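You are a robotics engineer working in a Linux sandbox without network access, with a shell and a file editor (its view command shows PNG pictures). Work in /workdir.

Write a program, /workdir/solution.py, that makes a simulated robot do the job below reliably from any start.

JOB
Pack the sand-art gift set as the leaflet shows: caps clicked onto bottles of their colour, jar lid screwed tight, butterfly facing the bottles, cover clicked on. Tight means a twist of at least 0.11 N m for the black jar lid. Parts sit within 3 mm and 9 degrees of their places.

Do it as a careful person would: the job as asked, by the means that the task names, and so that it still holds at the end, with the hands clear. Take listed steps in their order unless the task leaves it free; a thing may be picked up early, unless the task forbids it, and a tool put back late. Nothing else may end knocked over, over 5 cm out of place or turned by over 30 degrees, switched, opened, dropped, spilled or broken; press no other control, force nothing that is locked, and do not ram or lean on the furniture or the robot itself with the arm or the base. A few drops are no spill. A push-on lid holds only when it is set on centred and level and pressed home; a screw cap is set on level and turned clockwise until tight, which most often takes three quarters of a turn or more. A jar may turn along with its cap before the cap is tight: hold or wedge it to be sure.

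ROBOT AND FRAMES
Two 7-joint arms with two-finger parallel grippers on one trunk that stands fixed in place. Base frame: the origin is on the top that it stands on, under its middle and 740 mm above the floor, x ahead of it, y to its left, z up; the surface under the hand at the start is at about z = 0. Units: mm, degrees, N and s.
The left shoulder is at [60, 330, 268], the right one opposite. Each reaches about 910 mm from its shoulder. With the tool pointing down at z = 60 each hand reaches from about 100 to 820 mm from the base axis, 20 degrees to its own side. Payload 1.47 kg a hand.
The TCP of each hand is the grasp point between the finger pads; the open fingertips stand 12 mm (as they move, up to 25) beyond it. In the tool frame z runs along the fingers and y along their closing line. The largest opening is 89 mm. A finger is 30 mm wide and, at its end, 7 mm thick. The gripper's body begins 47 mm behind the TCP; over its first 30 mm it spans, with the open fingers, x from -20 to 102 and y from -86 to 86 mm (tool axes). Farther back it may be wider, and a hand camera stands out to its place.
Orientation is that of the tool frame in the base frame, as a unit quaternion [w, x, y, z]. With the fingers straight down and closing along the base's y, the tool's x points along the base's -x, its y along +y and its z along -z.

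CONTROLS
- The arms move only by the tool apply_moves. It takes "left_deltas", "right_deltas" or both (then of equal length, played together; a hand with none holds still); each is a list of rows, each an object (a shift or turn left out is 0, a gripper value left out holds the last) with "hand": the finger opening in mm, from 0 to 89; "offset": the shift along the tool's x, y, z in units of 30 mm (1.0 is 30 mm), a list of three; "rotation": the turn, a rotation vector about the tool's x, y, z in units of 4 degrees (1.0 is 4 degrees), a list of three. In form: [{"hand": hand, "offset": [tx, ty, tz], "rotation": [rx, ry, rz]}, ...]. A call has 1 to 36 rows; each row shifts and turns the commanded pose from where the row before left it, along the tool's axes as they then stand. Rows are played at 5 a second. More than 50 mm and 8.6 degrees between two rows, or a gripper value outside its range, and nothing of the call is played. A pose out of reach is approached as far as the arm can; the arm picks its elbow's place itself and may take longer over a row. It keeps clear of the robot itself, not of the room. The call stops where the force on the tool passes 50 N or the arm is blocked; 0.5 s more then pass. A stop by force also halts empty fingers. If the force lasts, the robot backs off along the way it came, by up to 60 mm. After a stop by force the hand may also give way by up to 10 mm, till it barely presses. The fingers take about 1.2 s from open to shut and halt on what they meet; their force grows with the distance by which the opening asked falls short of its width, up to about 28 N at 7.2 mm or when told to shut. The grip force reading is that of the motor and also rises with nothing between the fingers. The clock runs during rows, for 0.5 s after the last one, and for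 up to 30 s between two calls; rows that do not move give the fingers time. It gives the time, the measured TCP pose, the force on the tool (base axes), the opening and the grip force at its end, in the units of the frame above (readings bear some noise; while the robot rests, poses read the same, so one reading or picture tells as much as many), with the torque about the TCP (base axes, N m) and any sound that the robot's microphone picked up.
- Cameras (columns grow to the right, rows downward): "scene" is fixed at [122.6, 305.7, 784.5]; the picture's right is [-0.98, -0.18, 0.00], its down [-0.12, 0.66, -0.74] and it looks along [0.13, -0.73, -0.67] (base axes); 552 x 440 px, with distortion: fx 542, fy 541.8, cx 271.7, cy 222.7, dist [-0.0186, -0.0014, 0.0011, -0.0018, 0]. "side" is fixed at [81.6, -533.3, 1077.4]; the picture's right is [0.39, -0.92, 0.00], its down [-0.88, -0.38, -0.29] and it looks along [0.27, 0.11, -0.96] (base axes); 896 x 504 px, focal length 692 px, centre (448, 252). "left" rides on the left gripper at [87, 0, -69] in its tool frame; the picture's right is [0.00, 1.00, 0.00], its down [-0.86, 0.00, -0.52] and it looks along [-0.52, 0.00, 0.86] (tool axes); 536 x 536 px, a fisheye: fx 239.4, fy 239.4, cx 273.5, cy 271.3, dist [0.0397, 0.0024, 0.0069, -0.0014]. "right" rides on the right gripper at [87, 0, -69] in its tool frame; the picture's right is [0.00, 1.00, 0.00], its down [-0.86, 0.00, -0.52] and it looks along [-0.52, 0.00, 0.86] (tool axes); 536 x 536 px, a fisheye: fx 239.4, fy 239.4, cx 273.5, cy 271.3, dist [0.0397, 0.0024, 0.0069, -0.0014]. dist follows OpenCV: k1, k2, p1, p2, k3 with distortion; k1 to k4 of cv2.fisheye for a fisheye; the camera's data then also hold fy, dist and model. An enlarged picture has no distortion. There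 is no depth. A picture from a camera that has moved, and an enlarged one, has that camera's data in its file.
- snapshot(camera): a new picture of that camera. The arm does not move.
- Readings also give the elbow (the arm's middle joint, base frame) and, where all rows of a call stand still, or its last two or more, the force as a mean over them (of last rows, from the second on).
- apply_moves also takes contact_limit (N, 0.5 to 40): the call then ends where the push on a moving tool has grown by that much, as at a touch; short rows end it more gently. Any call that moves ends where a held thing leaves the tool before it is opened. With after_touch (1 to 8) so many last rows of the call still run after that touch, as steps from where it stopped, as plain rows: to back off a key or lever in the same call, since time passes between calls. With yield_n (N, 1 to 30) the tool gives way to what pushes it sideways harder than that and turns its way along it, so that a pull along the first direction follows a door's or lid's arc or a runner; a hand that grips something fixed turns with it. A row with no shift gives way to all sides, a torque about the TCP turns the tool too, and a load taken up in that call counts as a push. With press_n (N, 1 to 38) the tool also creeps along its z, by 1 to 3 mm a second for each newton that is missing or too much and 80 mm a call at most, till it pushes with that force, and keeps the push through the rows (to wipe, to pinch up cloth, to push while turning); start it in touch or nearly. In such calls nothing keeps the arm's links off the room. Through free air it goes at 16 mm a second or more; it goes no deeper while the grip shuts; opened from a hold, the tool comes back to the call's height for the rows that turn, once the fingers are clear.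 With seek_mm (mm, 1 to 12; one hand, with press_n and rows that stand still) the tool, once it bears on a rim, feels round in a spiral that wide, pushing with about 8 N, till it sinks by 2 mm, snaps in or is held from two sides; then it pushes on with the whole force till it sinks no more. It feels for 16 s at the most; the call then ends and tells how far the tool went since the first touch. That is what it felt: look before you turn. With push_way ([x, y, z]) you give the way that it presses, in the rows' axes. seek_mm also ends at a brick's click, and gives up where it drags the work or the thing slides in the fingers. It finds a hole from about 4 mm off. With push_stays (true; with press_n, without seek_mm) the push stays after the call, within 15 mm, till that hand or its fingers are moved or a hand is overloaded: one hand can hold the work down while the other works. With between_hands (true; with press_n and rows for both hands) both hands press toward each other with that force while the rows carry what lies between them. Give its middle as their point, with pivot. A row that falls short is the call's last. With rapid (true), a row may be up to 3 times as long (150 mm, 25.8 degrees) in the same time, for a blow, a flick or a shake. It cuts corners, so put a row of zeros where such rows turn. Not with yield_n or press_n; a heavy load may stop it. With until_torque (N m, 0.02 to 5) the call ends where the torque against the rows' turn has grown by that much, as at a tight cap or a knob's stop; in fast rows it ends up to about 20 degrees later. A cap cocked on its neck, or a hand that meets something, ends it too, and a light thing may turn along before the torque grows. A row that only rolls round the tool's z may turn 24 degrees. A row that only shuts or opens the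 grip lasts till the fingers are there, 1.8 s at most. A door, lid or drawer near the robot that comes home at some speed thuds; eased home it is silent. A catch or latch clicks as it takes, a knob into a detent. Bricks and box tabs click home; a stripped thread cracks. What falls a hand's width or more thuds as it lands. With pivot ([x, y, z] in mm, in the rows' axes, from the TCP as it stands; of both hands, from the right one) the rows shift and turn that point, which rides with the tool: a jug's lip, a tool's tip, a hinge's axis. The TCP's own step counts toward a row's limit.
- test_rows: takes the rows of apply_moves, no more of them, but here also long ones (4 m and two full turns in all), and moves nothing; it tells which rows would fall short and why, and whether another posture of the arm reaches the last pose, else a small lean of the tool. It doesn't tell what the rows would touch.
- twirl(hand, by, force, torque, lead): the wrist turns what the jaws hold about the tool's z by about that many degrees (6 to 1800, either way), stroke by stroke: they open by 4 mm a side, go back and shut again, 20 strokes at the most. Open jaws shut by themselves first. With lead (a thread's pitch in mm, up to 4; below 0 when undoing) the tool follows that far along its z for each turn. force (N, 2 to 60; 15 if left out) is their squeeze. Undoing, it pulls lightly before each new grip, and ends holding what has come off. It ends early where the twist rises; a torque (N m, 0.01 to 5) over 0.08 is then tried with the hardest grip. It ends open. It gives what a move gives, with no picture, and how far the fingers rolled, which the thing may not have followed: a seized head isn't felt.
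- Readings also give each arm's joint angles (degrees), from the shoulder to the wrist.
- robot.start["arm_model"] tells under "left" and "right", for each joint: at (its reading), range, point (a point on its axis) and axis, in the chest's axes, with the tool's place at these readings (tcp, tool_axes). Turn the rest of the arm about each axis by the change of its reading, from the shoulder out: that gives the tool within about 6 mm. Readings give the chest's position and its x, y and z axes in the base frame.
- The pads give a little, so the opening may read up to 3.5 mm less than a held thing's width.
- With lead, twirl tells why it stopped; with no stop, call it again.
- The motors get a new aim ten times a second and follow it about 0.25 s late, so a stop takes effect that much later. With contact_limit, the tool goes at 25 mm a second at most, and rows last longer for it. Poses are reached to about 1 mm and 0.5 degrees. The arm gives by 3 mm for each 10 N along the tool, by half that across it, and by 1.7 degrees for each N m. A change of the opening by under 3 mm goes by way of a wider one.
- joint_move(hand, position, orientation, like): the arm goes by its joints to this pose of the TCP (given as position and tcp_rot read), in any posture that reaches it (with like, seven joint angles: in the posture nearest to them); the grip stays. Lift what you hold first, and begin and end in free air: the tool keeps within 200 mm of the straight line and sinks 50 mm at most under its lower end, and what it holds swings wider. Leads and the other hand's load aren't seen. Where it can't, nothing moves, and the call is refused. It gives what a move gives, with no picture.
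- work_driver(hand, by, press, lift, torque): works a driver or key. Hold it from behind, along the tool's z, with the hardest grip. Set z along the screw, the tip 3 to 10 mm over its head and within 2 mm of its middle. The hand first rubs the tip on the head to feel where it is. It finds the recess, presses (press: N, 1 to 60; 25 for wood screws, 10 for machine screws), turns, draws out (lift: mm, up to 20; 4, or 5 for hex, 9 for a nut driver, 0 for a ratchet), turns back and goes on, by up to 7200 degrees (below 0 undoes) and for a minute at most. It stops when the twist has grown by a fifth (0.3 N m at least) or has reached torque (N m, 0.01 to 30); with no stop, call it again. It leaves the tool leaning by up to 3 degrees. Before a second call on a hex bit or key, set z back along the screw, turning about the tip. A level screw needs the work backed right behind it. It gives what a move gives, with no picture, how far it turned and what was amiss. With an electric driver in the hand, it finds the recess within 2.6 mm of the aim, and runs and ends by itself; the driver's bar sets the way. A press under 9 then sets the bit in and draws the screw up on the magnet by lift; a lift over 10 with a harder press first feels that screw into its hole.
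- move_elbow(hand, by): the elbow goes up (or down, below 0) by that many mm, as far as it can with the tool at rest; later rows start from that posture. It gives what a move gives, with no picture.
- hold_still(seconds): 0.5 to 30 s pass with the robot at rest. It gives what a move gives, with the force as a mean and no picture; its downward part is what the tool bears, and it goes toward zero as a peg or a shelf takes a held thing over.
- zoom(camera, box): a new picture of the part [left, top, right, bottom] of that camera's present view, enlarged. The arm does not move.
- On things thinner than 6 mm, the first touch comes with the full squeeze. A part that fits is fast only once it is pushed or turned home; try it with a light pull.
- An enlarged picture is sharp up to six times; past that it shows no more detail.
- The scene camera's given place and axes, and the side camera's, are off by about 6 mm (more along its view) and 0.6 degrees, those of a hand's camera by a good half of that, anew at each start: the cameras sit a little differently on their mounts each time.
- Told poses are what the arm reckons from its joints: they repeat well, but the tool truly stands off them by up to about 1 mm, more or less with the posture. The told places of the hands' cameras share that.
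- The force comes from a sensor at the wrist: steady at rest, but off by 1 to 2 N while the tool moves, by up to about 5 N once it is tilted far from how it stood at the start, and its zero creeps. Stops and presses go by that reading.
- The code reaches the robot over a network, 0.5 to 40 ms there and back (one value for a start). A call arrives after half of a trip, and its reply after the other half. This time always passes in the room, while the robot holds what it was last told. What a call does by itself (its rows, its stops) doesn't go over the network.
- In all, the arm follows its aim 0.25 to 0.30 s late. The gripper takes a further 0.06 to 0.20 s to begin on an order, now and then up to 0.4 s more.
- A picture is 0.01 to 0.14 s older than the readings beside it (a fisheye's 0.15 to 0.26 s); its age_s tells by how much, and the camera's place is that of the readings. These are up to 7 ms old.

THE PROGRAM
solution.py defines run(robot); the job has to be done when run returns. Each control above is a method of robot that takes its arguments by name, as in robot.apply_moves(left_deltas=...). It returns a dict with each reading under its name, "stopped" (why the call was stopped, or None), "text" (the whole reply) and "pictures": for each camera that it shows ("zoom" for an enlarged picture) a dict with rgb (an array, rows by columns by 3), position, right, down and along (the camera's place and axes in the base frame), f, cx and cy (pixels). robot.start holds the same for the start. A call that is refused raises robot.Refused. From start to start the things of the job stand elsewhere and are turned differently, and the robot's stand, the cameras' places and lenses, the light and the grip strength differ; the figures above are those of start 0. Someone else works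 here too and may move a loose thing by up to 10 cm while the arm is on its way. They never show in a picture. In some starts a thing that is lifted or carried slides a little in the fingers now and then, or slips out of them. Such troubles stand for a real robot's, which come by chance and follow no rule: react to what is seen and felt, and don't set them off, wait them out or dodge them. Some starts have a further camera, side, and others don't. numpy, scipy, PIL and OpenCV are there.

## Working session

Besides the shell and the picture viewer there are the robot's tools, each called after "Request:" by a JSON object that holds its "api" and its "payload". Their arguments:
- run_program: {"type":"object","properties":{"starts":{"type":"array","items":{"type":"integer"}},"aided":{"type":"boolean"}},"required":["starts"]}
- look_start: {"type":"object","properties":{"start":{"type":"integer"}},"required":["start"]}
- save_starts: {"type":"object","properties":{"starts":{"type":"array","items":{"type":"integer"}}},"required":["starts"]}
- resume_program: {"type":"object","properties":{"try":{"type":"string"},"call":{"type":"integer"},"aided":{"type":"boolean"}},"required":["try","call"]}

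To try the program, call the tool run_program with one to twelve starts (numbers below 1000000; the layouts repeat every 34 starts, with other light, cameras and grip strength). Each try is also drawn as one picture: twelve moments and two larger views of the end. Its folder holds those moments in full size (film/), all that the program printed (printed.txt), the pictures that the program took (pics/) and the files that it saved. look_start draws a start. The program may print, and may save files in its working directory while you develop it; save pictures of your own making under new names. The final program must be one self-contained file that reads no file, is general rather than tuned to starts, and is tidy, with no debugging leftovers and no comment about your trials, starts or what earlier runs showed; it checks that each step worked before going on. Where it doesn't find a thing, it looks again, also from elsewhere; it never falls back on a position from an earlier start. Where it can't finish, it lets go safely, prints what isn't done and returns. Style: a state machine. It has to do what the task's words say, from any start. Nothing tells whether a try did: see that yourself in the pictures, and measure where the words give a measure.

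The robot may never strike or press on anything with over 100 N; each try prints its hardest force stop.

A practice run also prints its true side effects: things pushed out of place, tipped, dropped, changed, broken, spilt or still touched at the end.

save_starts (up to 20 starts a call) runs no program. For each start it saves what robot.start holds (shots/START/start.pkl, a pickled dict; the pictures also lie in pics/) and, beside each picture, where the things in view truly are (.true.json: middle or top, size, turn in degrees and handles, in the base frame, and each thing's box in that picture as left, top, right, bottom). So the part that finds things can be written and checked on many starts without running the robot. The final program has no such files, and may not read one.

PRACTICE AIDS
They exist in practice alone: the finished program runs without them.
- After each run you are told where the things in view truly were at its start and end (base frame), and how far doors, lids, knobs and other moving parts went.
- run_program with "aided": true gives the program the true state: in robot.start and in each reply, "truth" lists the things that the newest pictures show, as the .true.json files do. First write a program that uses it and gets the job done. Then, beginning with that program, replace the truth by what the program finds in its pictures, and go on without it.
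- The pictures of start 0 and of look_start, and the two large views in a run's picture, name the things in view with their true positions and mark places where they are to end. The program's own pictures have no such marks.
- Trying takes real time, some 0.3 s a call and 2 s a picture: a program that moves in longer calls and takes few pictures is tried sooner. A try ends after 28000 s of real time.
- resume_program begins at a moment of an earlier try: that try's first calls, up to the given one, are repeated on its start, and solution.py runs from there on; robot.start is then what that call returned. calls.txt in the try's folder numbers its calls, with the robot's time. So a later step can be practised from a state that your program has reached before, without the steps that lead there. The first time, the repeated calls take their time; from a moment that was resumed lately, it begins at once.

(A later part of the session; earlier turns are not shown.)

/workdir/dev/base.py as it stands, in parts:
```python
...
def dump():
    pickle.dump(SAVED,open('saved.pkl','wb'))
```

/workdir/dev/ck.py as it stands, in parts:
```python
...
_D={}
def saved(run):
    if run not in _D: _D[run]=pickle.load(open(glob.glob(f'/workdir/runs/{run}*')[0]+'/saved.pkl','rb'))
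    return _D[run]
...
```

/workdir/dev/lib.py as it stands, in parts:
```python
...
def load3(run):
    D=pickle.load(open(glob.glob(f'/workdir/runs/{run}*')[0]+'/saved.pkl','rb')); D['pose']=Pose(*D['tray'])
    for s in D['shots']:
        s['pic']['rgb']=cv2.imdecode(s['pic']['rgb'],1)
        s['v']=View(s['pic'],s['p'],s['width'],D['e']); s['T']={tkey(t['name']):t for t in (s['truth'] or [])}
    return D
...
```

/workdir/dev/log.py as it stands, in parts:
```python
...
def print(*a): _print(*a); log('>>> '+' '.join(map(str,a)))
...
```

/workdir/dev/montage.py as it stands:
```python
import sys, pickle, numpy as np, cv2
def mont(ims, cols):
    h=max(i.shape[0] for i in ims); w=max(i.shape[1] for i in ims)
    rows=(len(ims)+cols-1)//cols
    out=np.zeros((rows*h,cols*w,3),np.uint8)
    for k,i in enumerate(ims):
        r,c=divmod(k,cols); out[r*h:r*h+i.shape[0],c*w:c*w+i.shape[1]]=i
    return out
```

```bash
cd /workdir; cat src/45_shapes.py src/48_fitting.py src/60_planner.py
```

```text
# ---------------------------------------------------------------- the shapes of the parts

Hold = namedtuple("Hold", "pose width cost")  # the part's pose in the tool frame, and the fingers' opening
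Skin = namedtuple("Skin", "points normals paints")  # the normals' lengths are areas
POOR_HOLD = 120  # what it costs to hold a part by a second band


class Turned:
    """A part that is round about its z axis.

    Each ring is (z, radius, paint up to the next ring). The fingers take it within a band (z, z,
    width), best the first. It can rest at the tilts in rests, and it rights itself when it is let go
    leaning by up to lean degrees. It is brought home with the tool up to steepest degrees off its axis.
    """

    yaws = [0]

    def __init__(self, rings, bands, rests, grooves=(), lean=0, steepest=60):
        self.z, self.r = (np.array([ring[k] for ring in rings], float) for k in (0, 1))
        self.paints = [ring[2] for ring in rings[:-1]]
        self.normals = unit(np.column_stack([np.diff(self.z), -np.diff(self.r)]))
        self.bands, self.rests, self.grooves, self.lean, self.steepest = bands, rests, grooves, lean, steepest
        self.height, self.radius = self.z[-1], self.r.max()
        self.middle = np.array([0, 0, self.height / 2])
        self.size = np.hypot(self.radius, self.height / 2)
        around = heading(np.arange(0, 360, 22.5))
        self.outline = (self.r[:, None, None] * around + self.z[:, None, None] * UP).reshape(-1, 3)
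        self.balls = np.array([(0, 0, z, self.radius)
                               for z in np.linspace(self.radius / 2, self.height - self.radius / 2, 5)])

    def radius_at(self, z):
        return np.interp(z, self.z + np.arange(len(self.z)) * 1e-6, self.r, -1, -1)

    def solids(self, pose):
        """Cylinders that cover it; nothing may pass under the overhang of an upright part."""
        rises = np.nonzero(np.diff(self.z) > 0)[0]
        radii = np.maximum(self.r[rises], self.r[rises + 1])
        if pose.tilt < 10:
            radii = np.maximum.accumulate(radii[::-1])[::-1]
        return [Solid.cylinder(pose, r, self.z[rises[radii == r][0]], self.z[rises[radii == r][-1] + 1])
                for r in np.unique(radii)]

    @cached_property
    def holds(self):
        """The ways to hold it: by its side at any pitch, or by its two ends."""
        found = [hold._replace(cost=hold.cost + POOR_HOLD * k)
                 for k, band in enumerate(self.bands) for hold in self.side_holds(*band)]
        if 90 in self.rests:
            for side, across, depth in product((-1, 1), range(-12, 13, 3), (3, 5, 8)):
                R = np.column_stack([side * Y, side * UP, X])
                place = self.middle + R @ (across, 0, depth - fingertip(self.height))
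                found.append(Hold(Pose(place, R).inverse(), self.height, 40 + abs(across) - depth))
        return found

    def side_holds(self, low, high, width):
        zs, tip = np.arange(low + 0.25, high, 0.5), fingertip(width)
        wanted, step = min(high - low - 1, 20), 1.5 if high - low < 20 else 3
        for pitch, across in product(range(-170, 181, 10), np.arange(-15, 15.1, 3)):
            R = tool_axes(0, pitch)
            for along in np.arange(low - 21, high + 21, step):
                pose = Pose(np.array([across, 0, along]) - R[:, 2] * (tip - 6), R).inverse()
                x, _, z = pose.at(zs[:, None] * UP).T
                inset = np.minimum(15 - np.abs(x), tip - z)
                held = (inset > 2) & (z > tip - 38)
                if held.sum() < 8 or inset[held].max() * width < 36:
                    continue
                sideways, wide, deep = pose.at(self.outline).T
                in_palm = (abs(sideways) < 24) & (deep < tip - 42)
                in_fingers = (abs(sideways) < 16) & (abs(wide) > width / 2 + 1.5) & (deep < tip + 1)
                if not np.any(in_palm | in_fingers):
                    yield Hold(pose, width, 40 * max(1 - held.sum() / 2 / wanted, 0) + 4 * max(7 - inset[held].max(), 0)
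                               + 0.4 * abs(x[held].mean()) + 0.2 * abs(zs[held].mean() - self.height / 2))

    @cached_property
    def pinches(self):
        """Ways to pinch it between any two spots that face each other, askew too."""
        lengths = np.append(0, np.cumsum(np.hypot(np.diff(self.z), np.diff(self.r))))
        z, r = (np.interp(np.union1d(lengths, np.arange(0, lengths[-1], 1.5)), lengths, a) for a in (self.z, self.r))
        surface = (r[:, None, None] * heading(np.arange(0, 360, 7.5)) + z[:, None, None] * UP).reshape(-1, 3)
        found = []
        for skew, pitch in product(range(-90, 91, 10), range(0, 360, 15)):
            R = spin(1, pitch) @ spin(0, skew)
            x, y, z = R @ surface.T
            for across, tip in product(np.arange(x.min() - 9, x.max() + 9, 4), z.min() + np.arange(4, 26, 2)):
                inset = np.minimum(15 - np.abs(x - across), tip - z)
                low, high = y[inset > -1].min(initial=99), y[inset > -1].max(initial=-99)
                a, b = (inset > 1.5) & (y < low + 0.9), (inset > 1.5) & (y > high - 0.9)
                if a.any() and b.any() and 10 < high - low < 72:
                    width = np.round(high - low)
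                    slant = np.hypot(x[a, None] - x[b], z[a, None] - z[b]).min() / width
                    depth = min(inset[(inset > -1) & (abs(y - side) < 0.3)].max() for side in (low, high))
                    if slant < 0.4:
                        found.append(Hold(Pose((-across, -(low + high) / 2, fingertip(width) - tip), R), width,
                                          120 * slant + 4 * max(6 - depth, 0) ** 2))
        return found

    def twins(self, pose, step=15):
        """The poses that look the same as this one, the first with its y level."""
        R = spin(2, np.degrees(np.arctan2(pose.axis[1], pose.axis[0]))) @ spin(1, pose.tilt)
        return [Pose(pose.p, R @ own) for own in spin(2, np.arange(0, 360, step))]

    def can_seat(self, hold):
        """Whether it can be brought home in this hold: by its first band, and leaning little enough."""
        return hold.width == self.bands[0][2] and angle_between(hold.pose.axis, -UP) < self.steepest + 1

    @cached_property
    def skin(self):
        spacing, found = np.sqrt(self.radius * (self.radius + self.height)) / 6, []
        for i, (outward, upward) in enumerate(self.normals):
            length = np.hypot(self.z[i + 1] - self.z[i], self.r[i + 1] - self.r[i])
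            rows = int(np.ceil(length / spacing))
            for k in range(rows):
                z, r = (a[i] + (a[i + 1] - a[i]) * (k + 0.5) / rows for a in (self.z, self.r))
                count = max(int(2 * np.pi * r / spacing), 3)
                area = length / rows * 2 * np.pi * r / count
                found += [(r * out + z * UP, (outward * out + upward * UP) * area, self.paints[i])
                          for out in heading((np.arange(count) + k / 2) * 360 / count)]
        return Skin(*map(np.array, zip(*found)))

    def edges(self, eye):
        """Points and directions of the edges that show from the eye, all in the part's frame."""
        away, bearing = np.hypot(*eye[:2]), np.degrees(np.arctan2(eye[1], eye[0]))
        found = [circle((0, 0, z), r) for z, r in self.grooves if (eye[2] - z) * (z - self.height / 2) > 0]
        for i, (outward, upward) in enumerate(self.normals):
            lean = self.r[i] * outward - upward * (eye[2] - self.z[i])
            if abs(lean) < outward * away and self.z[i + 1] - self.z[i] > 2:
                for side in (-1, 1):
                    out = heading(bearing + side * np.degrees(np.arccos(lean / outward / away)))
                    found.append(segment(*(self.r[j] * out + self.z[j] * UP for j in (i, i + 1))))
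            if i:
                ring, along = circle((0, 0, self.z[i]), self.r[i])
                sight = unit(eye - ring)
                facing = [n[0] * np.sum(unit(ring * [1, 1, 0]) * sight, 1) + n[1] * sight[:, 2] > 0
                          for n in self.normals[i - 1:i + 1]]
                marked = self.paints[i] != self.paints[i - 1] or self.normals[i] @ self.normals[i - 1] < 0.4
                shows = facing[0] | facing[1] if marked else facing[0] ^ facing[1]
                found.append((ring[shows], along[shows]))
        points, directions = map(np.vstack, zip(*found))
        path = points[:, None] + unit(eye - points)[:, None] * np.arange(1.5, 60, 2)[:, None]
        shows = np.all(np.hypot(path[..., 0], path[..., 1]) > self.radius_at(path[..., 2]) - 0.3, 1)
        return points[shows], directions[shows]


class Cased(Turned):
    """A round part with a clear wall. It is known by what shows through."""

    def __init__(self, rings, content, **handling):
        super().__init__(rings, **handling)
        seen = Turned(content, **handling)
        self.skin, self.edges = seen.skin, seen.edges


class Slab:
    """A part that is known by a painted box, which the fingers take across its x from above.

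    The box stands on a clear body, if there is one. Its +x face is painted back.
    """

    lean, steepest = 0, 20

    def __init__(self, size, rests, back="own", body=(0, 0, 0), chamfer=0.0):
        self.half, self.rests, self.back, self.chamfer = np.array(size) / 2, rests, back, chamfer
        self.height, self.size = body[2] + size[2], np.linalg.norm(self.half)
        self.middle = np.array([0, 0, self.height - self.half[2]])
        self.yaws = range(0, 360, 15)
        self.boxes = [(self.middle - self.half, self.middle + self.half)]
        if body[2]:
            self.boxes.append((np.array(body) * [-0.5, -0.5, 0], np.array(body) * [0.5, 0.5, 1]))
        self.outline = np.array([corner for box in self.boxes for corner in product(*zip(*box))])
        low, high = self.boxes[-1]
        steps = [np.linspace(a + 6, b - 6, int((b - a) / 22) + 1) for a, b in zip(low, high)]
        self.balls = np.array([(*p, 9) for p in product(*steps) if np.any((p < low + 7) | (p > high - 7))])

    def solids(self, pose):
        return [Solid(pose, *box) for box in self.boxes]

    @cached_property
    def holds(self):
        width, found = 2 * self.half[0], []
        depth = min(2 * self.half[2] - 3, 26)
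        for yaw, pitch in product((90, 270), range(-40, 41, 10)):
            R = tool_axes(yaw, pitch)
            tips = (self.height - depth + 15 * abs(R[2, 0])) * UP
            found.append(Hold(Pose(tips - R[:, 2] * fingertip(width), R).inverse(), width, 0.5 * abs(pitch)))
        return found

    def twins(self, pose, step=180):
        return [pose] + [Pose(pose.p, pose.R @ spin(2, 180))] * (self.back == "own")

    def can_seat(self, hold):
        return angle_between(hold.pose.axis, -UP) < self.steepest + 1

    @cached_property
    def skin(self):
        found = []
        for k, side in product(range(3), (-1, 1)):
            counts = np.where(np.arange(3) == k, 1, np.ceil(self.half * 12 / self.size).clip(3)).astype(int)
            normal = side * np.eye(3)[k]
            area = 4 * self.half.prod() / self.half[k] / counts.prod()
            found += [(self.middle + self.half * (normal + (2 * np.array(cell) + 1) / counts - 1), normal * area,
                       self.back if normal[0] > 0 else "own") for cell in np.ndindex(*counts)]
        return Skin(*map(np.array, zip(*found)))

    def edges(self, eye):
        found, half = [], self.half - self.chamfer
        for signs in product((-1, 0, 1), repeat=3):
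            along, middle = 1 - np.abs(signs), self.middle + half * signs
            if along.sum() == 1 and np.any((eye - middle) * signs > 0):
                found.append(segment(middle - half * along, middle + half * along))
        return tuple(map(np.vstack, zip(*found)))


def circle(centre, radius):
    angles = np.linspace(0, 360, int(radius * 4) + 4, endpoint=False)
    return np.array(centre) + radius * heading(angles), heading(angles + 90)


def segment(a, b):
    points = np.linspace(a, b, int(np.linalg.norm(b - a) / 1.5) + 2)[1:-1]
    return points, np.tile(unit(b - a), (len(points), 1))


BOTTLE = Turned([(0, 0, "own"), (0, 12.5, "own"), (1.5, 14, "own"), (37, 14, "white"), (40, 14, "white"),
                 (44, 11.3, "white"), (44, 7.4, "white"), (51.5, 7.4, "white"), (53, 6.2, "foil"), (53, 0, "")],
                bands=[(2, 40, 28)], rests=(0, 90), lean=8)
CAP = Turned([(0, 0, "own"), (0, 11, "own"), (13, 11, "own"), (15.5, 4, "own"), (25, 2.2, "own"), (25, 0, "")],
             bands=[(0, 13, 22), (16, 25, 6.5)], rests=(0, 90, 127), grooves=[(0, 7.8)], lean=25, steepest=20)
JAR = Turned([(0, 0, "own"), (0, 17.3, "own"), (1.5, 19, "own"), (34, 19, "own"), (34, 15.8, "foil"),
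              (42, 15.5, "foil"), (42, 0, "")], bands=[(2, 34, 38)], rests=(0, 90, 180), lean=15)
LID = Turned([(0, 0, "own"), (0, 20.2, "own"), (11.3, 20.2, "own"), (12, 19.5, "gloss"), (12, 0, "")],
             bands=[(0, 11.5, 40.4)], rests=(0, 90, 180), grooves=[(0, 16.5)], lean=30, steepest=20)
FUNNEL = Turned([(0, 0, "own"), (0, 6.3, "own"), (14, 6.3, "own"), (14, 10.5, "own"),
                 (35, 20, "own"), (44, 20, "own"), (44, 0, "")],
                bands=[(35, 44, 40)], rests=(0, 68, 180), grooves=[(44, 18)])
TUBE = Cased([(0, 0, "plain"), (0, 8, "plain"), (1, 9, "plain"), (68, 9, "plain"), (68, 0, "")],
             content=[(1, 0, "plain"), (1, 7.2, "own"), (60, 7.2, "plain"), (60, 9.1, "white"), (68, 9.1, "white"),
                      (68, 0, "")], bands=[(2, 68, 18)], rests=(0, 90))
BRUSH = Turned([(0, 0, "own"), (0, 6.4, "own"), (41, 6.4, "foil"), (52, 6.6, "bristles"), (64, 8, "bristles"),
                (70, 4.5, "bristles"), (70, 0, "")], bands=[(46, 70, 16)], rests=(0, 91))
CARD = Slab((12, 118, 77), rests=(0, 90), back="plain")
COVER = Slab((16, 60, 18), rests=(0,), body=(148, 208, 85), chamfer=0.5)
# ---------------------------------------------------------------- fitting shapes to pictures


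def edge_strengths(view, pixels, across):
    """How sharply the colour changes at even steps across each edge point."""
    colours = view.colours(pixels[:, None] + across[:, None] * EDGE_STEPS[:, None])
    level = colours.mean(-1, keepdims=True)
    shade = np.concatenate([level, 2 * (colours - level)], -1) / (level.mean(1, keepdims=True) + 40)
    strength = np.linalg.norm(ndimage.gaussian_filter1d(shade, 1.5, axis=1, order=1), axis=-1)
    return np.maximum(strength - 0.7 * ndimage.uniform_filter1d(strength, 13, axis=1), 0)


EDGE_STEPS = np.linspace(-1, 1, 61)


def fit_edges(views, shape, place, spread, reach=6.0, rounds=4, solids=()):
    """Finds the numbers x for which the shape, at place(x, view), lies on the edges in the views.

    Each number is thought to be zero within its spread. Also gives the share of edges that were found.
    """
    spread = np.array(spread, float)
    x, share = np.zeros(len(spread)), 0.0
    for span in np.geomspace(reach, 1.8, rounds):
        slopes, strengths = [], []
        for view in views:
            pose = place(x, view)
            points, directions = shape.edges(pose.local(view.pose.p))
            shown = view.sees(pose.at(points), solids)
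            points, directions = points[shown], directions[shown]
            if len(points) < 10:
                continue
            pixels = view.project(pose.at(points))
            normals = unit(view.project(pose.at(points + 0.1 * directions)) - pixels)[:, ::-1] * [1, -1]
            scale = view.focal[0] / np.linalg.norm(pose.at(points) - view.pose.p, axis=1, keepdims=True)
            moved = [view.project(place(x + 0.01 * step, view).at(points)) for step in np.eye(len(x))]
            slopes.append(np.sum((moved - pixels) * normals, -1).T / scale / 0.01)
            strengths.append(edge_strengths(view, pixels, normals * scale * span))
        if not slopes:
            return x, 0.0
        slopes, strengths, offsets = np.vstack(slopes), np.vstack(strengths), EDGE_STEPS * span
        strengths = (strengths / (strengths + 0.02)) ** 2
        change = np.zeros(len(x))
        for blur in np.geomspace(span / 2.5, span / 8, 14):
            near = strengths * np.exp(-0.5 * ((offsets - (slopes @ change)[:, None]) / blur) ** 2)
            mass = near.sum(1)
            weights, aims = mass / (mass + 0.15), near @ offsets / (mass + 1e-9)
            prior = np.diag((2 * blur / spread) ** 2)
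            change = np.linalg.solve(slopes.T * weights @ slopes + prior, slopes.T @ (weights * aims) - prior @ x)
        x, share = x + change, np.mean(np.minimum(near.max(1) / 0.15, 1))
    return x, share
# ---------------------------------------------------------------- choosing how to take and put a part

SPARE_OPENINGS, GROUND_GAP, SIDE_GAP, MOST_LEAN = (10.0, 5.0), 1.2, 2.0, 72
MOST_COST = 750
READY = np.array([0, -20, 0, 140, 0, 70, 0])
Station = namedtuple("Station", "part tool opening lift posture cost")  # the posture is that of the lifted tool
Move = namedtuple("Move", "hold take put cost seats", defaults=[False])


def load_balls(shape, in_hand):
    return np.column_stack([in_hand.at(shape.balls[:, :3]), shape.balls[:, 3]])


@lru_cache(maxsize=None)
def hand_sweep(width, opening):
    """Balls that cover the hand both at this opening and shut on a part of this width."""
    return np.unique(np.vstack([hand_balls(width), hand_balls(opening)]), axis=0)


class Site:
    """The poses in which a part may be taken or put, and what each would cost with a given hold.

    With a pinch, the open fingers must also be seen to clear the part's own solids.
    """

    def __init__(self, arm, shape, poses, grounds, solids, costs=0.0, spare=SPARE_OPENINGS[0], own_solids=()):
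        self.arm, self.shape, self.poses, self.grounds, self.solids = arm, shape, poses, grounds, solids
        self.p, self.R = np.array([o.p for o in poses]), np.array([o.R for o in poses])
        self.costs, self.spare, self.own_solids, self.reach_costs = costs, spare, own_solids, {}

    def rough_costs(self, holds):
        """For each hold and pose, what the tool's lean costs; infinite where a fingertip would be in the table."""
        lean = np.degrees(np.arccos(np.clip(-np.array([hold.pose.R[2] for hold in holds]) @ self.R[:, 2].T, -1, 1)))
        corners = np.array([hold.pose.local([(x, y, fingertip(hold.width)) for x in (-15, 15)
                                             for y in (-hold.width / 2, hold.width / 2)]) for hold in holds])
        lowest = self.p[:, 2] + np.min(corners @ self.R[:, 2].T, 1)
        return np.where((lean < MOST_LEAN) & (lowest > GROUND_GAP), 0.3 * lean + 0.004 * lean ** 2 + self.costs, np.inf)

    def hand_costs(self, hold, rough):
        """The cost of each pose for the hand alone; infinite where it has no room."""
        opening, costs = hold.width + self.spare, rough.copy()
        swept, opened = hand_sweep(hold.width, opening), hand_sweep(opening, opening)
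        for balls, solids, least, wanted in ((swept, self.grounds, GROUND_GAP, 3.0), (swept, self.solids, SIDE_GAP, 8.0),
                                             (opened, self.own_solids, GROUND_GAP, 2.5)):
            left = np.isfinite(costs)
            if left.any() and solids:
                centres = self.p[left, None] + hold.pose.local(balls[:, :3]) @ self.R[left].transpose(0, 2, 1)
                gap = clearance(centres, balls[:, 3], solids, wanted)
                costs[left] += np.where(gap > least, 3 * (wanted - gap), np.inf)
        return costs

    def station(self, hold, i):
        """Where the arm stands to take or put the part in pose i."""
        tool, solids = self.poses[i] @ hold.pose.inverse(), self.grounds + self.solids
        loaded = Space(self.arm, solids, hold.width + self.spare, load_balls(self.shape, hold.pose))
        bare = Space(self.arm, solids + self.shape.solids(self.poses[i]), hold.width + self.spare)
        lifts = np.arange(40.0, 165.0, 10.0)
        raised = [tool + lift * UP for lift in lifts]
        gaps = np.minimum(np.minimum(loaded.hand_gap(raised), bare.hand_gap(raised)), TRAVEL_MARGIN + 2)
        lift = lifts[np.argmax(gaps > gaps.max() - 1)]
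        posture, cost = bare.best_posture(tool + lift * UP, READY, [tool + lift / 2 * UP, tool])
        return Station(self.poses[i], tool, hold.width + self.spare, lift, posture, cost + 2 * np.clip(cost - 60, 0, 50))

    def best_station(self, hold):
        i = self.cheapest(hold, self.hand_costs(hold, self.rough_costs([hold])[0]), MOST_COST)[1]
        station = None if i is None else self.station(hold, i)
        return station if station and station.posture is not None else None

    def cheapest(self, hold, costs, bound):
        """The cost and the number of the best pose, the arm's posture counted in."""
        best = (bound, None)
        for i in np.argsort(costs)[:24]:
            if costs[i] + 8 >= best[0]:
                break
            key = (i, *np.round(hold.pose.R.ravel(), 2), *np.round(hold.pose.p / 20))
            if key not in self.reach_costs:
                self.reach_costs[key] = self.station(hold, i).cost
            best = min(best, (costs[i] + self.reach_costs[key], i), key=lambda pair: pair[0])
        return best


def best_move(holds, source, target):
    """The best way to take a part at one site and put it at another; None if there is none."""
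    takes, puts = source.rough_costs(holds), target.rough_costs(holds)
    bounds = np.array([hold.cost for hold in holds]) + takes.min(1) + puts.min(1)
    best = Move(None, None, None, MOST_COST)
    for k in np.argsort(bounds):
        hold = holds[k]
        if bounds[k] + 30 >= best.cost:
            break
        take = source.hand_costs(hold, takes[k])
        put = target.hand_costs(hold, puts[k]) if np.isfinite(take).any() else take
        if hold.cost + take.min() + put.min() + 30 >= best.cost:
            continue
        take_cost, i = source.cheapest(hold, take, best.cost - hold.cost - put.min() - 15)
        put_cost, j = (np.inf, None) if i is None else target.cheapest(hold, put, best.cost - hold.cost - take_cost)
        if j is not None:
            stations = source.station(hold, i), target.station(hold, j)
            if all(station.posture is not None for station in stations):
                best = Move(hold, *stations, hold.cost + take_cost + put_cost)
    return best if best.hold else None


def resting(shape, spot, R):
    """The pose in which the shape, so turned, touches the ground with its middle over the spot."""
    return Pose(spot - (R @ shape.middle) * [1, 1, 0] - np.min(shape.outline @ R[2]) * UP, R)


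def free_spots(room, solids, near, count=6):
    """Roomy places on the mat or the table, and a cost for each."""
    grid = room.tray.at(level_grid((-300, -270), (70, 340), 0, 15)).reshape(-1, 3)
    grid[:, 2] = room.floor(grid)
    level = np.ptp(room.floor(grid[:, None] + 34 * heading(np.arange(0, 360, 45))), axis=1) == 0
    room_left = clearance(grid[:, None] + 10 * UP, 0, solids, 75.0)
    from_arm = np.linalg.norm((grid - SHOULDERS["right"])[:, :2], axis=1)
    headroom = clearance(grid[:, None] + np.outer((200, 300), UP), 0, solids, 170.0)
    cost = (0.8 * (75 - room_left) + 0.3 * (170 - headroom) + 0.4 * np.maximum(230 - from_arm, 0)
            + 0.04 * np.linalg.norm(grid - near, axis=1))
    cost[~level | (room_left < 38)] = np.inf
    spots = []
    while len(spots) < count and np.isfinite(cost).any():
        spots.append((grid[np.argmin(cost)], cost.min()))
        cost[np.linalg.norm(grid - spots[-1][0], axis=1) < 45] = np.inf
    return spots
```

```bash
cd /workdir/dev; ls -la | head -80; cat log.py; cat t14.py; cat t7.py; cat il.py; cat ck.py
```

```text
total 235768
drwxr-xr-x 3 agent agent      4096 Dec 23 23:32 .
drwxr-xr-x 9 agent agent      4096 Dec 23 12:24 ..
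drwxr-xr-x 2 agent agent      4096 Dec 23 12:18 __pycache__
-rw-r--r-- 1 agent agent      4518 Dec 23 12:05 base.py
-rwxr-xr-x 1 agent agent       136 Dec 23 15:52 brief.sh
-rw-r--r-- 1 agent agent       615 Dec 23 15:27 build.py
-rw-r--r-- 1 agent agent      2163 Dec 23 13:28 c1.py
-rw-r--r-- 1 agent agent       938 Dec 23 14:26 c2.py
-rw-r--r-- 1 agent agent      1270 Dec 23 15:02 c3.py
-rw-r--r-- 1 agent agent       753 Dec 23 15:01 c4.py
-rw-r--r-- 1 agent agent       236 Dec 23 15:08 c5.py
-rw-r--r-- 1 agent agent       684 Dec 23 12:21 carve.py
-rw-r--r-- 1 agent agent      1656 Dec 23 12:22 carve2.py
-rw-r--r-- 1 agent agent       546 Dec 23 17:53 ck.py
-rw-r--r-- 1 agent agent      3099 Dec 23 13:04 common.py
-rw-r--r-- 1 agent agent      1772 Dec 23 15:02 d1.py
-rw-r--r-- 1 agent agent       921 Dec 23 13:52 d2.py
-rw-r--r-- 1 agent agent       909 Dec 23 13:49 d3.py
-rw-r--r-- 1 agent agent       766 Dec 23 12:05 e1.py
-rw-r--r-- 1 agent agent      1392 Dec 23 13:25 e10.py
-rw-r--r-- 1 agent agent      2417 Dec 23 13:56 e11.py
-rw-r--r-- 1 agent agent      1570 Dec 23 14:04 e12.py
-rw-r--r-- 1 agent agent      1134 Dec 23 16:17 e13.py
-rw-r--r-- 1 agent agent       857 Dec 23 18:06 e14.py
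-rw-r--r-- 1 agent agent       537 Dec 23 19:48 e15.py
-rw-r--r-- 1 agent agent    245800 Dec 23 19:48 e15b.py
-rw-r--r-- 1 agent agent      1289 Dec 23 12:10 e2.py
-rw-r--r-- 1 agent agent      1397 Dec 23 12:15 e3.py
-rw-r--r-- 1 agent agent      1198 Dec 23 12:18 e4.py
-rw-r--r-- 1 agent agent      3943 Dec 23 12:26 e5.py
-rw-r--r-- 1 agent agent      3615 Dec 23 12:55 e6.py
-rw-r--r-- 1 agent agent       640 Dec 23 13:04 e7.py
-rw-r--r-- 1 agent agent       934 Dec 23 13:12 e8.py
-rw-r--r-- 1 agent agent      2484 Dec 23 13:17 e9.py
-rw-r--r-- 1 agent agent      1278 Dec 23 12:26 fake.py
-rw-r--r-- 1 agent agent       484 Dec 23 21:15 il.py
-rw-r--r-- 1 agent agent 100312876 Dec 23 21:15 inspects.pkl
-rw-r--r-- 1 agent agent      2926 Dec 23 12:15 kin0.py
-rw-r--r-- 1 agent agent      3001 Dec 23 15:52 lib.py
-rw-r--r-- 1 agent agent      4727 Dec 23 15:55 log.py
-rw-r--r-- 1 agent agent       624 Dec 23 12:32 m1.py
-rw-r--r-- 1 agent agent      1382 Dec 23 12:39 m10.py
-rw-r--r-- 1 agent agent      1227 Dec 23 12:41 m11.py
-rw-r--r-- 1 agent agent       430 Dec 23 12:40 m12.py
-rw-r--r-- 1 agent agent       237 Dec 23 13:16 m13.py
-rw-r--r-- 1 agent agent       243 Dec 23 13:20 m14.py
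-rw-r--r-- 1 agent agent      1640 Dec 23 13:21 m15.py
-rw-r--r-- 1 agent agent       512 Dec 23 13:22 m16.py
-rw-r--r-- 1 agent agent      1109 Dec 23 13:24 m17.py
-rw-r--r-- 1 agent agent       392 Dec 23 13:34 m18.py
-rw-r--r-- 1 agent agent      2686 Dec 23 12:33 m2.py
-rw-r--r-- 1 agent agent       631 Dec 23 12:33 m3.py
-rw-r--r-- 1 agent agent       248 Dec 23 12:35 m4.py
-rw-r--r-- 1 agent agent       331 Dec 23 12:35 m5.py
-rw-r--r-- 1 agent agent       316 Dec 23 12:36 m6.py
-rw-r--r-- 1 agent agent      1117 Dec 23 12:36 m7.py
-rw-r--r-- 1 agent agent       849 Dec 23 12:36 m8.py
-rw-r--r-- 1 agent agent      1307 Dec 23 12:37 m9.py
-rw-r--r-- 1 agent agent       322 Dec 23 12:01 montage.py
-rw-r--r-- 1 agent agent    336319 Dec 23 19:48 near.pkl
-rw-r--r-- 1 agent agent       260 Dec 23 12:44 p1.py
-rw-r--r-- 1 agent agent      2471 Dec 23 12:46 p2.py
-rw-r--r-- 1 agent agent      4003 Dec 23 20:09 p3.py
-rw-r--r-- 1 agent agent      1435 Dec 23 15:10 p4.py
-rw-r--r-- 1 agent agent       388 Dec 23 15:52 pics.py
-rw-r--r-- 1 agent agent       787 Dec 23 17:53 q1.py
-rw-r--r-- 1 agent agent       586 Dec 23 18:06 q2.py
-rw-r--r-- 1 agent agent       915 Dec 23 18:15 q3.py
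-rw-r--r-- 1 agent agent       415 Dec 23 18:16 q4.py
-rw-r--r-- 1 agent agent       446 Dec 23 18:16 q5.py
-rw-r--r-- 1 agent agent      1227 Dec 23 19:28 q6.py
-rw-r--r-- 1 agent agent       826 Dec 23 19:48 q7.py
-rw-r--r-- 1 agent agent      1387 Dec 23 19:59 q8.py
-rw-r--r-- 1 agent agent      1730 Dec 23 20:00 q9.py
-rw-r--r-- 1 agent agent      1023 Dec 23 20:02 r1.py
-rw-r--r-- 1 agent agent      2549 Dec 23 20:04 r2.py
-rw-r--r-- 1 agent agent       986 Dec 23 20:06 r3.py
-rw-r--r-- 1 agent agent      1057 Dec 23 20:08 r4.py
-rw-r--r-- 1 agent agent      1367 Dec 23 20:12 r5.py
import pickle, time, traceback
np.set_printoptions(precision=2,suppress=True,linewidth=200)
SHOTS=[]; LOG=open('log.txt','w'); SPY=None; T0=time.process_time()
def key(n):
    w=n.split(); return w[0]+' '+w[-1] if w[-1] in('bottle','cap') else 'card' if 'card' in n else w[-1]
class Spy:
    def __init__(s,robot): s.robot=robot; s.truth={}; s.n=0; s.pics=0; s.state=''; s.note(robot.start)
    def note(s,r):
        for t in r.get('truth') or []: s.truth[key(t['name'])]=dict(t,at=s.n)
        if 'right_position' in r: s.last=r
    def __getattr__(s,n):
        a=getattr(s.robot,n)
        if n in('start','Refused'): return a
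        def f(**k):
            s.n+=1
            try: r=a(**k)
            except s.robot.Refused as e: s.n-=REFUSED_UNCOUNTED; log(f'    !! {n} refused: {e}'); raise
            s.note(r)
            if r.get('heard'): log(f'    !! heard {r["heard"]} in {n}')
            if r.get('stopped') and 'changed by as much' not in r['stopped']: log(f'    !! {n} stopped: {r["stopped"][:260]}')
            if n in('zoom','snapshot'):
                c=k['camera']; s.pics+=1; pic=dict(list(r['pictures'].values())[0]); pic['rgb']=cv2.imencode('.png',pic['rgb'])[1]
                SHOTS.append(dict(tag=s.state,n=s.n,pic=pic,p=s.last[c+'_position'],width=s.last[c+'_gripper_width'],truth=r.get('truth')))
            return r
        return f
def log(s): LOG.write(s+'\n'); LOG.flush()
def fmt(v):
    if isinstance(v,(float,np.floating)): return f'{v:.2f}'
    if isinstance(v,Move): return f"c{v.cost:.0f} h{v.hold.cost:.0f} w{v.hold.width:.0f} p{angle_between(v.hold.pose.axis,-UP):.0f} t{angle_between(v.take.tool.axis,-UP):.0f}/{angle_between(v.put.tool.axis,-UP):.0f} r{v.take.cost:.0f}/{v.put.cost:.0f} lift{v.take.lift:.0f}/{v.put.lift:.0f} open{v.take.opening:.0f} {'seat' if v.seats else 'stage%.0f'%v.put.part.tilt+str((v.put.part.p-JOB.world.room.tray.p).round())}"
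    return str(v)
def versus(part,pose):
    t=SPY.truth.get(part.name)
    if not t: return ''
    c=pose.at(part.shape.middle if part.shape is not COVER else (0,0,51.5))
    return f" err{(c-t['centre']).round(1)} tilt {pose.tilt:.0f}/{t['tilt']}"+('' if SPY.n-t['at']<2 else ' (old)')
def note(tag,part,pose,**k):
    if tag=='state':
        checkpoint(); SPY.state=k['state']+' '+(part.name if part else ''); log(f"[{SPY.n} p{SPY.pics} t{SPY.last['time_s']:.0f} cpu{time.process_time()-T0:.0f}] {SPY.state}"); return
    if tag=='survey':
        for p in k['parts']:
            if not p.packed: log(f'    {p.name} '+(f'{(p.middle-JOB.world.room.tray.p).round()}'+versus(p,p.pose) if p.pose else 'NOT FOUND'))
        return
    s=f'  {tag}'+(f' {part.name}' if part and not SPY.state.endswith(part.name) else '')
    if pose: s+=versus(part,pose) or f' {pose.p.round(1)} tilt {pose.tilt:.0f}' if part else f' {pose.p} {turn_of(pose.R)}'
    log(s+' '+' '.join(f'{a}={fmt(v)}' for a,v in k.items()))
_print=print
def print(*a): _print(*a); log('>>> '+' '.join(map(str,a)))
import io
REFUSED_UNCOUNTED=1; RESUME=None; PROBE=None; CK={}
SINGLES='BOTTLE CAP JAR LID FUNNEL TUBE BRUSH CARD COVER'.split()
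class Out(pickle.Pickler):
    def persistent_id(s,o):
        if o is SPY: return 'SPY'
        if isinstance(o,View): return 'view'
        if isinstance(o,State): return 'state '+o.name
        if isinstance(o,type) and globals().get(o.__name__) is o and o.__module__==Job.__module__: return o.__name__
        if isinstance(o,(Turned,Slab)): return next(n for n in SINGLES if globals()[n] is o)
class In(pickle.Unpickler):
    def persistent_load(s,n): return s.view if n=='view' else State[n[6:]] if n.startswith('state ') else globals()[n]
def checkpoint():
    b=io.BytesIO(); Out(b).dump(JOB); CK[SPY.n]=b.getvalue()
def restored(run,n):
    import glob
    D=pickle.load(open(glob.glob(f'/workdir/runs/{run}*')[0]+'/saved.pkl','rb')); u=In(io.BytesIO(D['ck'][n])); u.view=D['lens']=View(*D['lens']); SPY.n=n
    global LENS; LENS=None
    return u.load()
def run(robot):
    global SPY,JOB
    SPY=Spy(robot); JOB=restored(*RESUME) if RESUME else Job(SPY)
    lens=JOB.arm.first_view; cam=camera_on(lens.tool,np.zeros(6)).R
    lens=(dict(rgb=lens.rgb.astype(np.uint8),right=cam[:,0],down=cam[:,1],along=cam[:,2],f=lens.focal[0],fy=lens.focal[1],cx=lens.centre[0],cy=lens.centre[1],dist=lens.bend,model='fisheye'),lens.tool.p,89,np.zeros(6))
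    try: PROBE(JOB) if PROBE else JOB.run()
    except Exception: log(traceback.format_exc()); raise
    finally:
        w=JOB.world
        pickle.dump(dict(shots=SHOTS,ck=CK,lens=lens,e=JOB.arm.mount_error,tray=(w.room.tray.p,w.room.tray.R),white=JOB.scout.white,poses={p.name:(p.pose.p,p.pose.R,p.packed) for p in JOB.parts if p.pose}),open('saved.pkl','wb'))
from ck import *
import re
for run in sorted(glob.glob('/workdir/runs/03[67]_*')):
    run=run.split('/')[-1]; L=open(f'/workdir/runs/{run}/log.txt').read().split('\n')
    for i,l in enumerate(L):
        m=re.match(r'\[(\d+) .*\] TAKE (.*)',l)
        if not m: continue
        ns=sorted(saved(run)['ck']); n=int(m[1])
        nxt=' '.join(x.strip() for x in L[i+1:i+5] if not x.startswith('['))
        J=job(run,n)
        if J.move is None or J.move.take is None: continue
        h=J.move.hold; tip=fingertip(h.width); sh=J.part.shape
        trouble='>>>' in nxt or '!!' in nxt
        sw=re.search(r'in hand err(\[.*?\]) tilt (\S+) unmoved=(\S+) share=(\S+) x=(\[.*?\])',nxt)
        if (sh is BOTTLE and J.part.pose.tilt>45) or trouble and 'refused' not in nxt:
            zs=np.arange(0,sh.height,.5); x,_,z=h.pose.at(zs[:,None]*UP).T; ins=np.minimum(15-abs(x),tip-z); held=zs[(ins>0)&(z>tip-38)]
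            print(run[-3:],n,m[2],f"t{J.part.pose.tilt:.0f} h{h.cost:.0f} w{h.width} p{angle_between(h.pose.axis,-UP):.0f} held z{held.min() if len(held) else -1}-{held.max() if len(held) else -1} inset{ins.max():.0f}", 'seat' if J.move.seats else 'stage', sw and (sw[2],sw[3],sw[4],sw[5]), re.findall(r'>>> (?:\w+, [a-z ]+: )?([a-z A-Z]{30})',nxt+' '*30)[:1],re.findall(r'width=(\S+)',nxt))
    import ck; ck._D.clear()
from ck import *
import sol
# collect all inspect cases: checkpoint + two views + truth
CASES=[]
import os
for run in sorted(glob.glob('/workdir/runs/03[6-9]_*')+glob.glob('/workdir/runs/04*')):
    run=run.split('/')[-1]
    if not os.path.exists(f'/workdir/runs/{run}/saved.pkl'): continue
    D=load3(run); S=D['shots']; ck=saved(run)['ck']; ns=sorted(ck); i=0
    while i<len(S)-1:
        if S[i]['tag'].startswith('INSPECT') and S[i+1]['tag']==S[i]['tag']:
            name=S[i]['tag'][8:]; n=max(k for k in ns if k<S[i]['n'])
            t=S[i+1]['T'].get(name) or S[i]['T'].get(name)
            CASES.append(dict(run=run,i=i,name=name,ck=ck[n],lens=saved(run)['lens'],t=t,shots=[dict(pic=dict(s['pic'],rgb=cv2.imencode('.png',s['pic']['rgb'])[1]),p=s['p'],width=s['width']) for s in S[i:i+2]])); i+=2
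        else: i+=1
    import ck as _c; _c._D.clear()
pickle.dump(CASES,open('inspects.pkl','wb')); print(len(CASES))
from ck import *
import sol
def cases(f=lambda C:True):
    for C in pickle.load(open('inspects.pkl','rb')):
        if not f(C): continue
        u=In(io.BytesIO(C['ck'])); u.view=View(*C['lens']); u.robot=None; J=u.load()
        views=[View(dict(s['pic'],rgb=cv2.imdecode(s['pic']['rgb'],1)),s['p'],s['width'],J.arm.mount_error) for s in C['shots']]
        J.world.close_views=lambda part,n,views=views: views
        yield C,J,next(p for p in J.parts if p.name==C['name']),views
"""load a Job checkpoint offline"""
from lib import *
import io,sol,time
class In(pickle.Unpickler):
    def persistent_load(s,n):
        if n=='SPY': return s.robot
        return s.view if n=='view' else State[n[6:]] if n.startswith('state ') else getattr(sol,n)
_D={}
def saved(run):
    if run not in _D: _D[run]=pickle.load(open(glob.glob(f'/workdir/runs/{run}*')[0]+'/saved.pkl','rb'))
    return _D[run]
def job(run,n,robot=None):
    D=saved(run); u=In(io.BytesIO(D['ck'][n])); u.view=View(*D['lens']); u.robot=robot
    return u.load()
```

```bash
cd /workdir/dev; cat lib.py | head -70; cat tools_sub.py; cat build.py; cat > t15.py <<'EOF'
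from ck import *
import sol,os
CASES=[]
for run in sorted(glob.glob('/workdir/runs/03[6-9]_*')+glob.glob('/workdir/runs/04*')):
    run=run.split('/')[-1]
    if not os.path.exists(f'/workdir/runs/{run}/saved.pkl'): continue
    D=load3(run); S=D['shots']; ck=saved(run)['ck']; ns=sorted(ck)
    for i,s in enumerate(S):
        if s['tag'].split()[0] in('CARRY','INSERT'):
            name=s['tag'].split(' ',1)[1]; n=max(k for k in ns if k<s['n'])
            CASES.append(dict(run=run,i=i,name=name,tag=s['tag'],ck=ck[n],lens=saved(run)['lens'],t=s['T'].get(name),shots=[dict(pic=dict(s['pic'],rgb=cv2.imencode('.png',s['pic']['rgb'])[1]),p=s['p'],width=s['width'])]))
    import ck as _c; _c._D.clear()
pickle.dump(CASES,open('inhands.pkl','wb')); print(len(CASES))
EOF
python3 build.py >/dev/null 2>&1; cd /workdir; python3 dev/build.py; cd dev; time python3 t15.py
```

```text
import sys,pickle; sys.path.insert(0,'/workdir/dev')
from sol import *
from montage import mont
np.set_printoptions(precision=2,suppress=True,linewidth=160)
def load(run):
    D=pickle.load(open(f'/workdir/runs/{run}/saved.pkl','rb'))
    for s in D['shots']:
        s['v']=View(s['pic'],s['p'],s['width'],np.zeros(6)); s['T']={t['name']:t for t in (s['truth'] or [])}
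    vs=[s['v'] for s in D['shots'] if s['tag']=='tray']; e,tray,_=calibrate(vs,spot_tray(vs[0])[1])
    e,tray,_=calibrate(vs+[s['v'] for s in D['shots'] if s['tag']=='survey' and s['v'].bend is not None],tray)
    for s in D['shots']: s['v'].pose=camera_on(s['v'].tool,e)
    D['e'],D['pose']=e,tray
    return D
def shape_of(n):
    c=n.split()[0]
    return BOTTLE if 'bottle' in n else CAP if 'cap' in n else LID if 'lid' in n else JAR if 'jar' in n else FUNNEL if 'funnel' in n else TUBE if 'tube' in n else BRUSH
def draw(v,shape,pose,im=None,solids=(),r=16):
    im=v.rgb[:,:,::-1].astype(np.uint8).copy() if im is None else im
    pts=pose.at(shape.edges(pose.local(v.pose.p))[0])
    for u in v.project(pts[v.sees(pts,solids)]): cv2.circle(im,tuple((u*16).round().astype(int)),r,(255,255,0),-1,cv2.LINE_AA,4)
    return im
def plane(v,o,ex,ey,u0,u1,v0,v1,res,step=5,gain=1.):
    U,V=np.meshgrid(np.arange(u0,u1,1/res),np.arange(v1,v0,-1/res))
    im=np.clip(v.colours(v.project(o+U[...,None]*ex+V[...,None]*ey))[:,:,::-1]*gain,0,255).astype(np.uint8).copy()
    for u in range(int(np.ceil(u0/step))*step,int(u1),step):
        c=int(round((u-u0)*res))
        if u%(2*step)==0: cv2.putText(im,str(u),(c-8,10),0,.35,(255,255,0),1)
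        for w in range(int(np.ceil(v0/step))*step,int(v1),step):
            r=int(round((v1-w)*res)); cv2.drawMarker(im,(c,r),(255,255,0),cv2.MARKER_CROSS,3,1)
    for w in range(int(np.ceil(v0/step))*step,int(v1),step):
        if w%(2*step)==0: cv2.putText(im,str(w),(2,int(round((v1-w)*res))+4),0,.35,(255,255,0),1)
    return im
def save(ims,cols,name='a'): cv2.imwrite(f'/workdir/view/{name}.png',mont(ims,cols))
def load2(run):
    D=pickle.load(open(f'/workdir/runs/{run}/saved.pkl','rb')); D['pose']=Pose(*D['tray'])
    for s in D['shots']:
        s['v']=View(s['pic'],s['p'],s['width'],D['e']); s['T']={t['name']:t for t in (s['truth'] or [])}
    return D
def bgr(v): return v.rgb[:,:,::-1].astype(np.uint8).copy()
import glob
def load3(run):
    D=pickle.load(open(glob.glob(f'/workdir/runs/{run}*')[0]+'/saved.pkl','rb')); D['pose']=Pose(*D['tray'])
    for s in D['shots']:
        s['pic']['rgb']=cv2.imdecode(s['pic']['rgb'],1)
        s['v']=View(s['pic'],s['p'],s['width'],D['e']); s['T']={tkey(t['name']):t for t in (s['truth'] or [])}
    return D
def tkey(n):
    w=n.split(); return w[0]+' '+w[-1] if w[-1] in('bottle','cap') else 'card' if 'card' in n else w[-1]
def label(im,t,size=None):
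    if size: im=cv2.resize(im,(size,size),interpolation=cv2.INTER_AREA)
    cv2.putText(im,t,(4,14),0,.45,(0,0,0),3); cv2.putText(im,t,(4,14),0,.45,(255,255,255),1); return im
def sub(f,a,b,n=1):
    f='/workdir/src/'+f if not f.startswith('/') else f
    s=open(f).read(); assert s.count(a)>=1,(f,a)
    if n==1: assert s.count(a)==1,(f,a,s.count(a))
    open(f,'w').write(s.replace(a,b))
def between(f,a,b,new):
    f='/workdir/src/'+f; s=open(f).read(); i=s.index(a); j=s.index(b,i) if b else len(s)
    open(f,'w').write(s[:i]+new+s[j:])
import glob,sys,re
def source(notes=True):
    s='\n\n'.join(open(f).read().rstrip('\n')+'\n' for f in sorted(glob.glob('/workdir/src/*.py')))
    s=s.replace('Rotation\n\n\n# ---','Rotation\n\n# ---',1)
    return s if notes else ''.join(l for l in s.splitlines(True) if not l.lstrip().startswith('note('))
if __name__=='__main__':
    open('/workdir/dev/sol.py','w').write(source()+'\n\ndef note(*a,**k): pass\n')
    if len(sys.argv)>1:
        s=source('final' not in sys.argv)
        for f in sys.argv[1:]:
            if f!='final': s+='\n\n'+open(f).read()
        open('/workdir/solution.py','w').write(s)
499
real	0m18.725s
user	0m16.426s
sys	0m2.368s
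```

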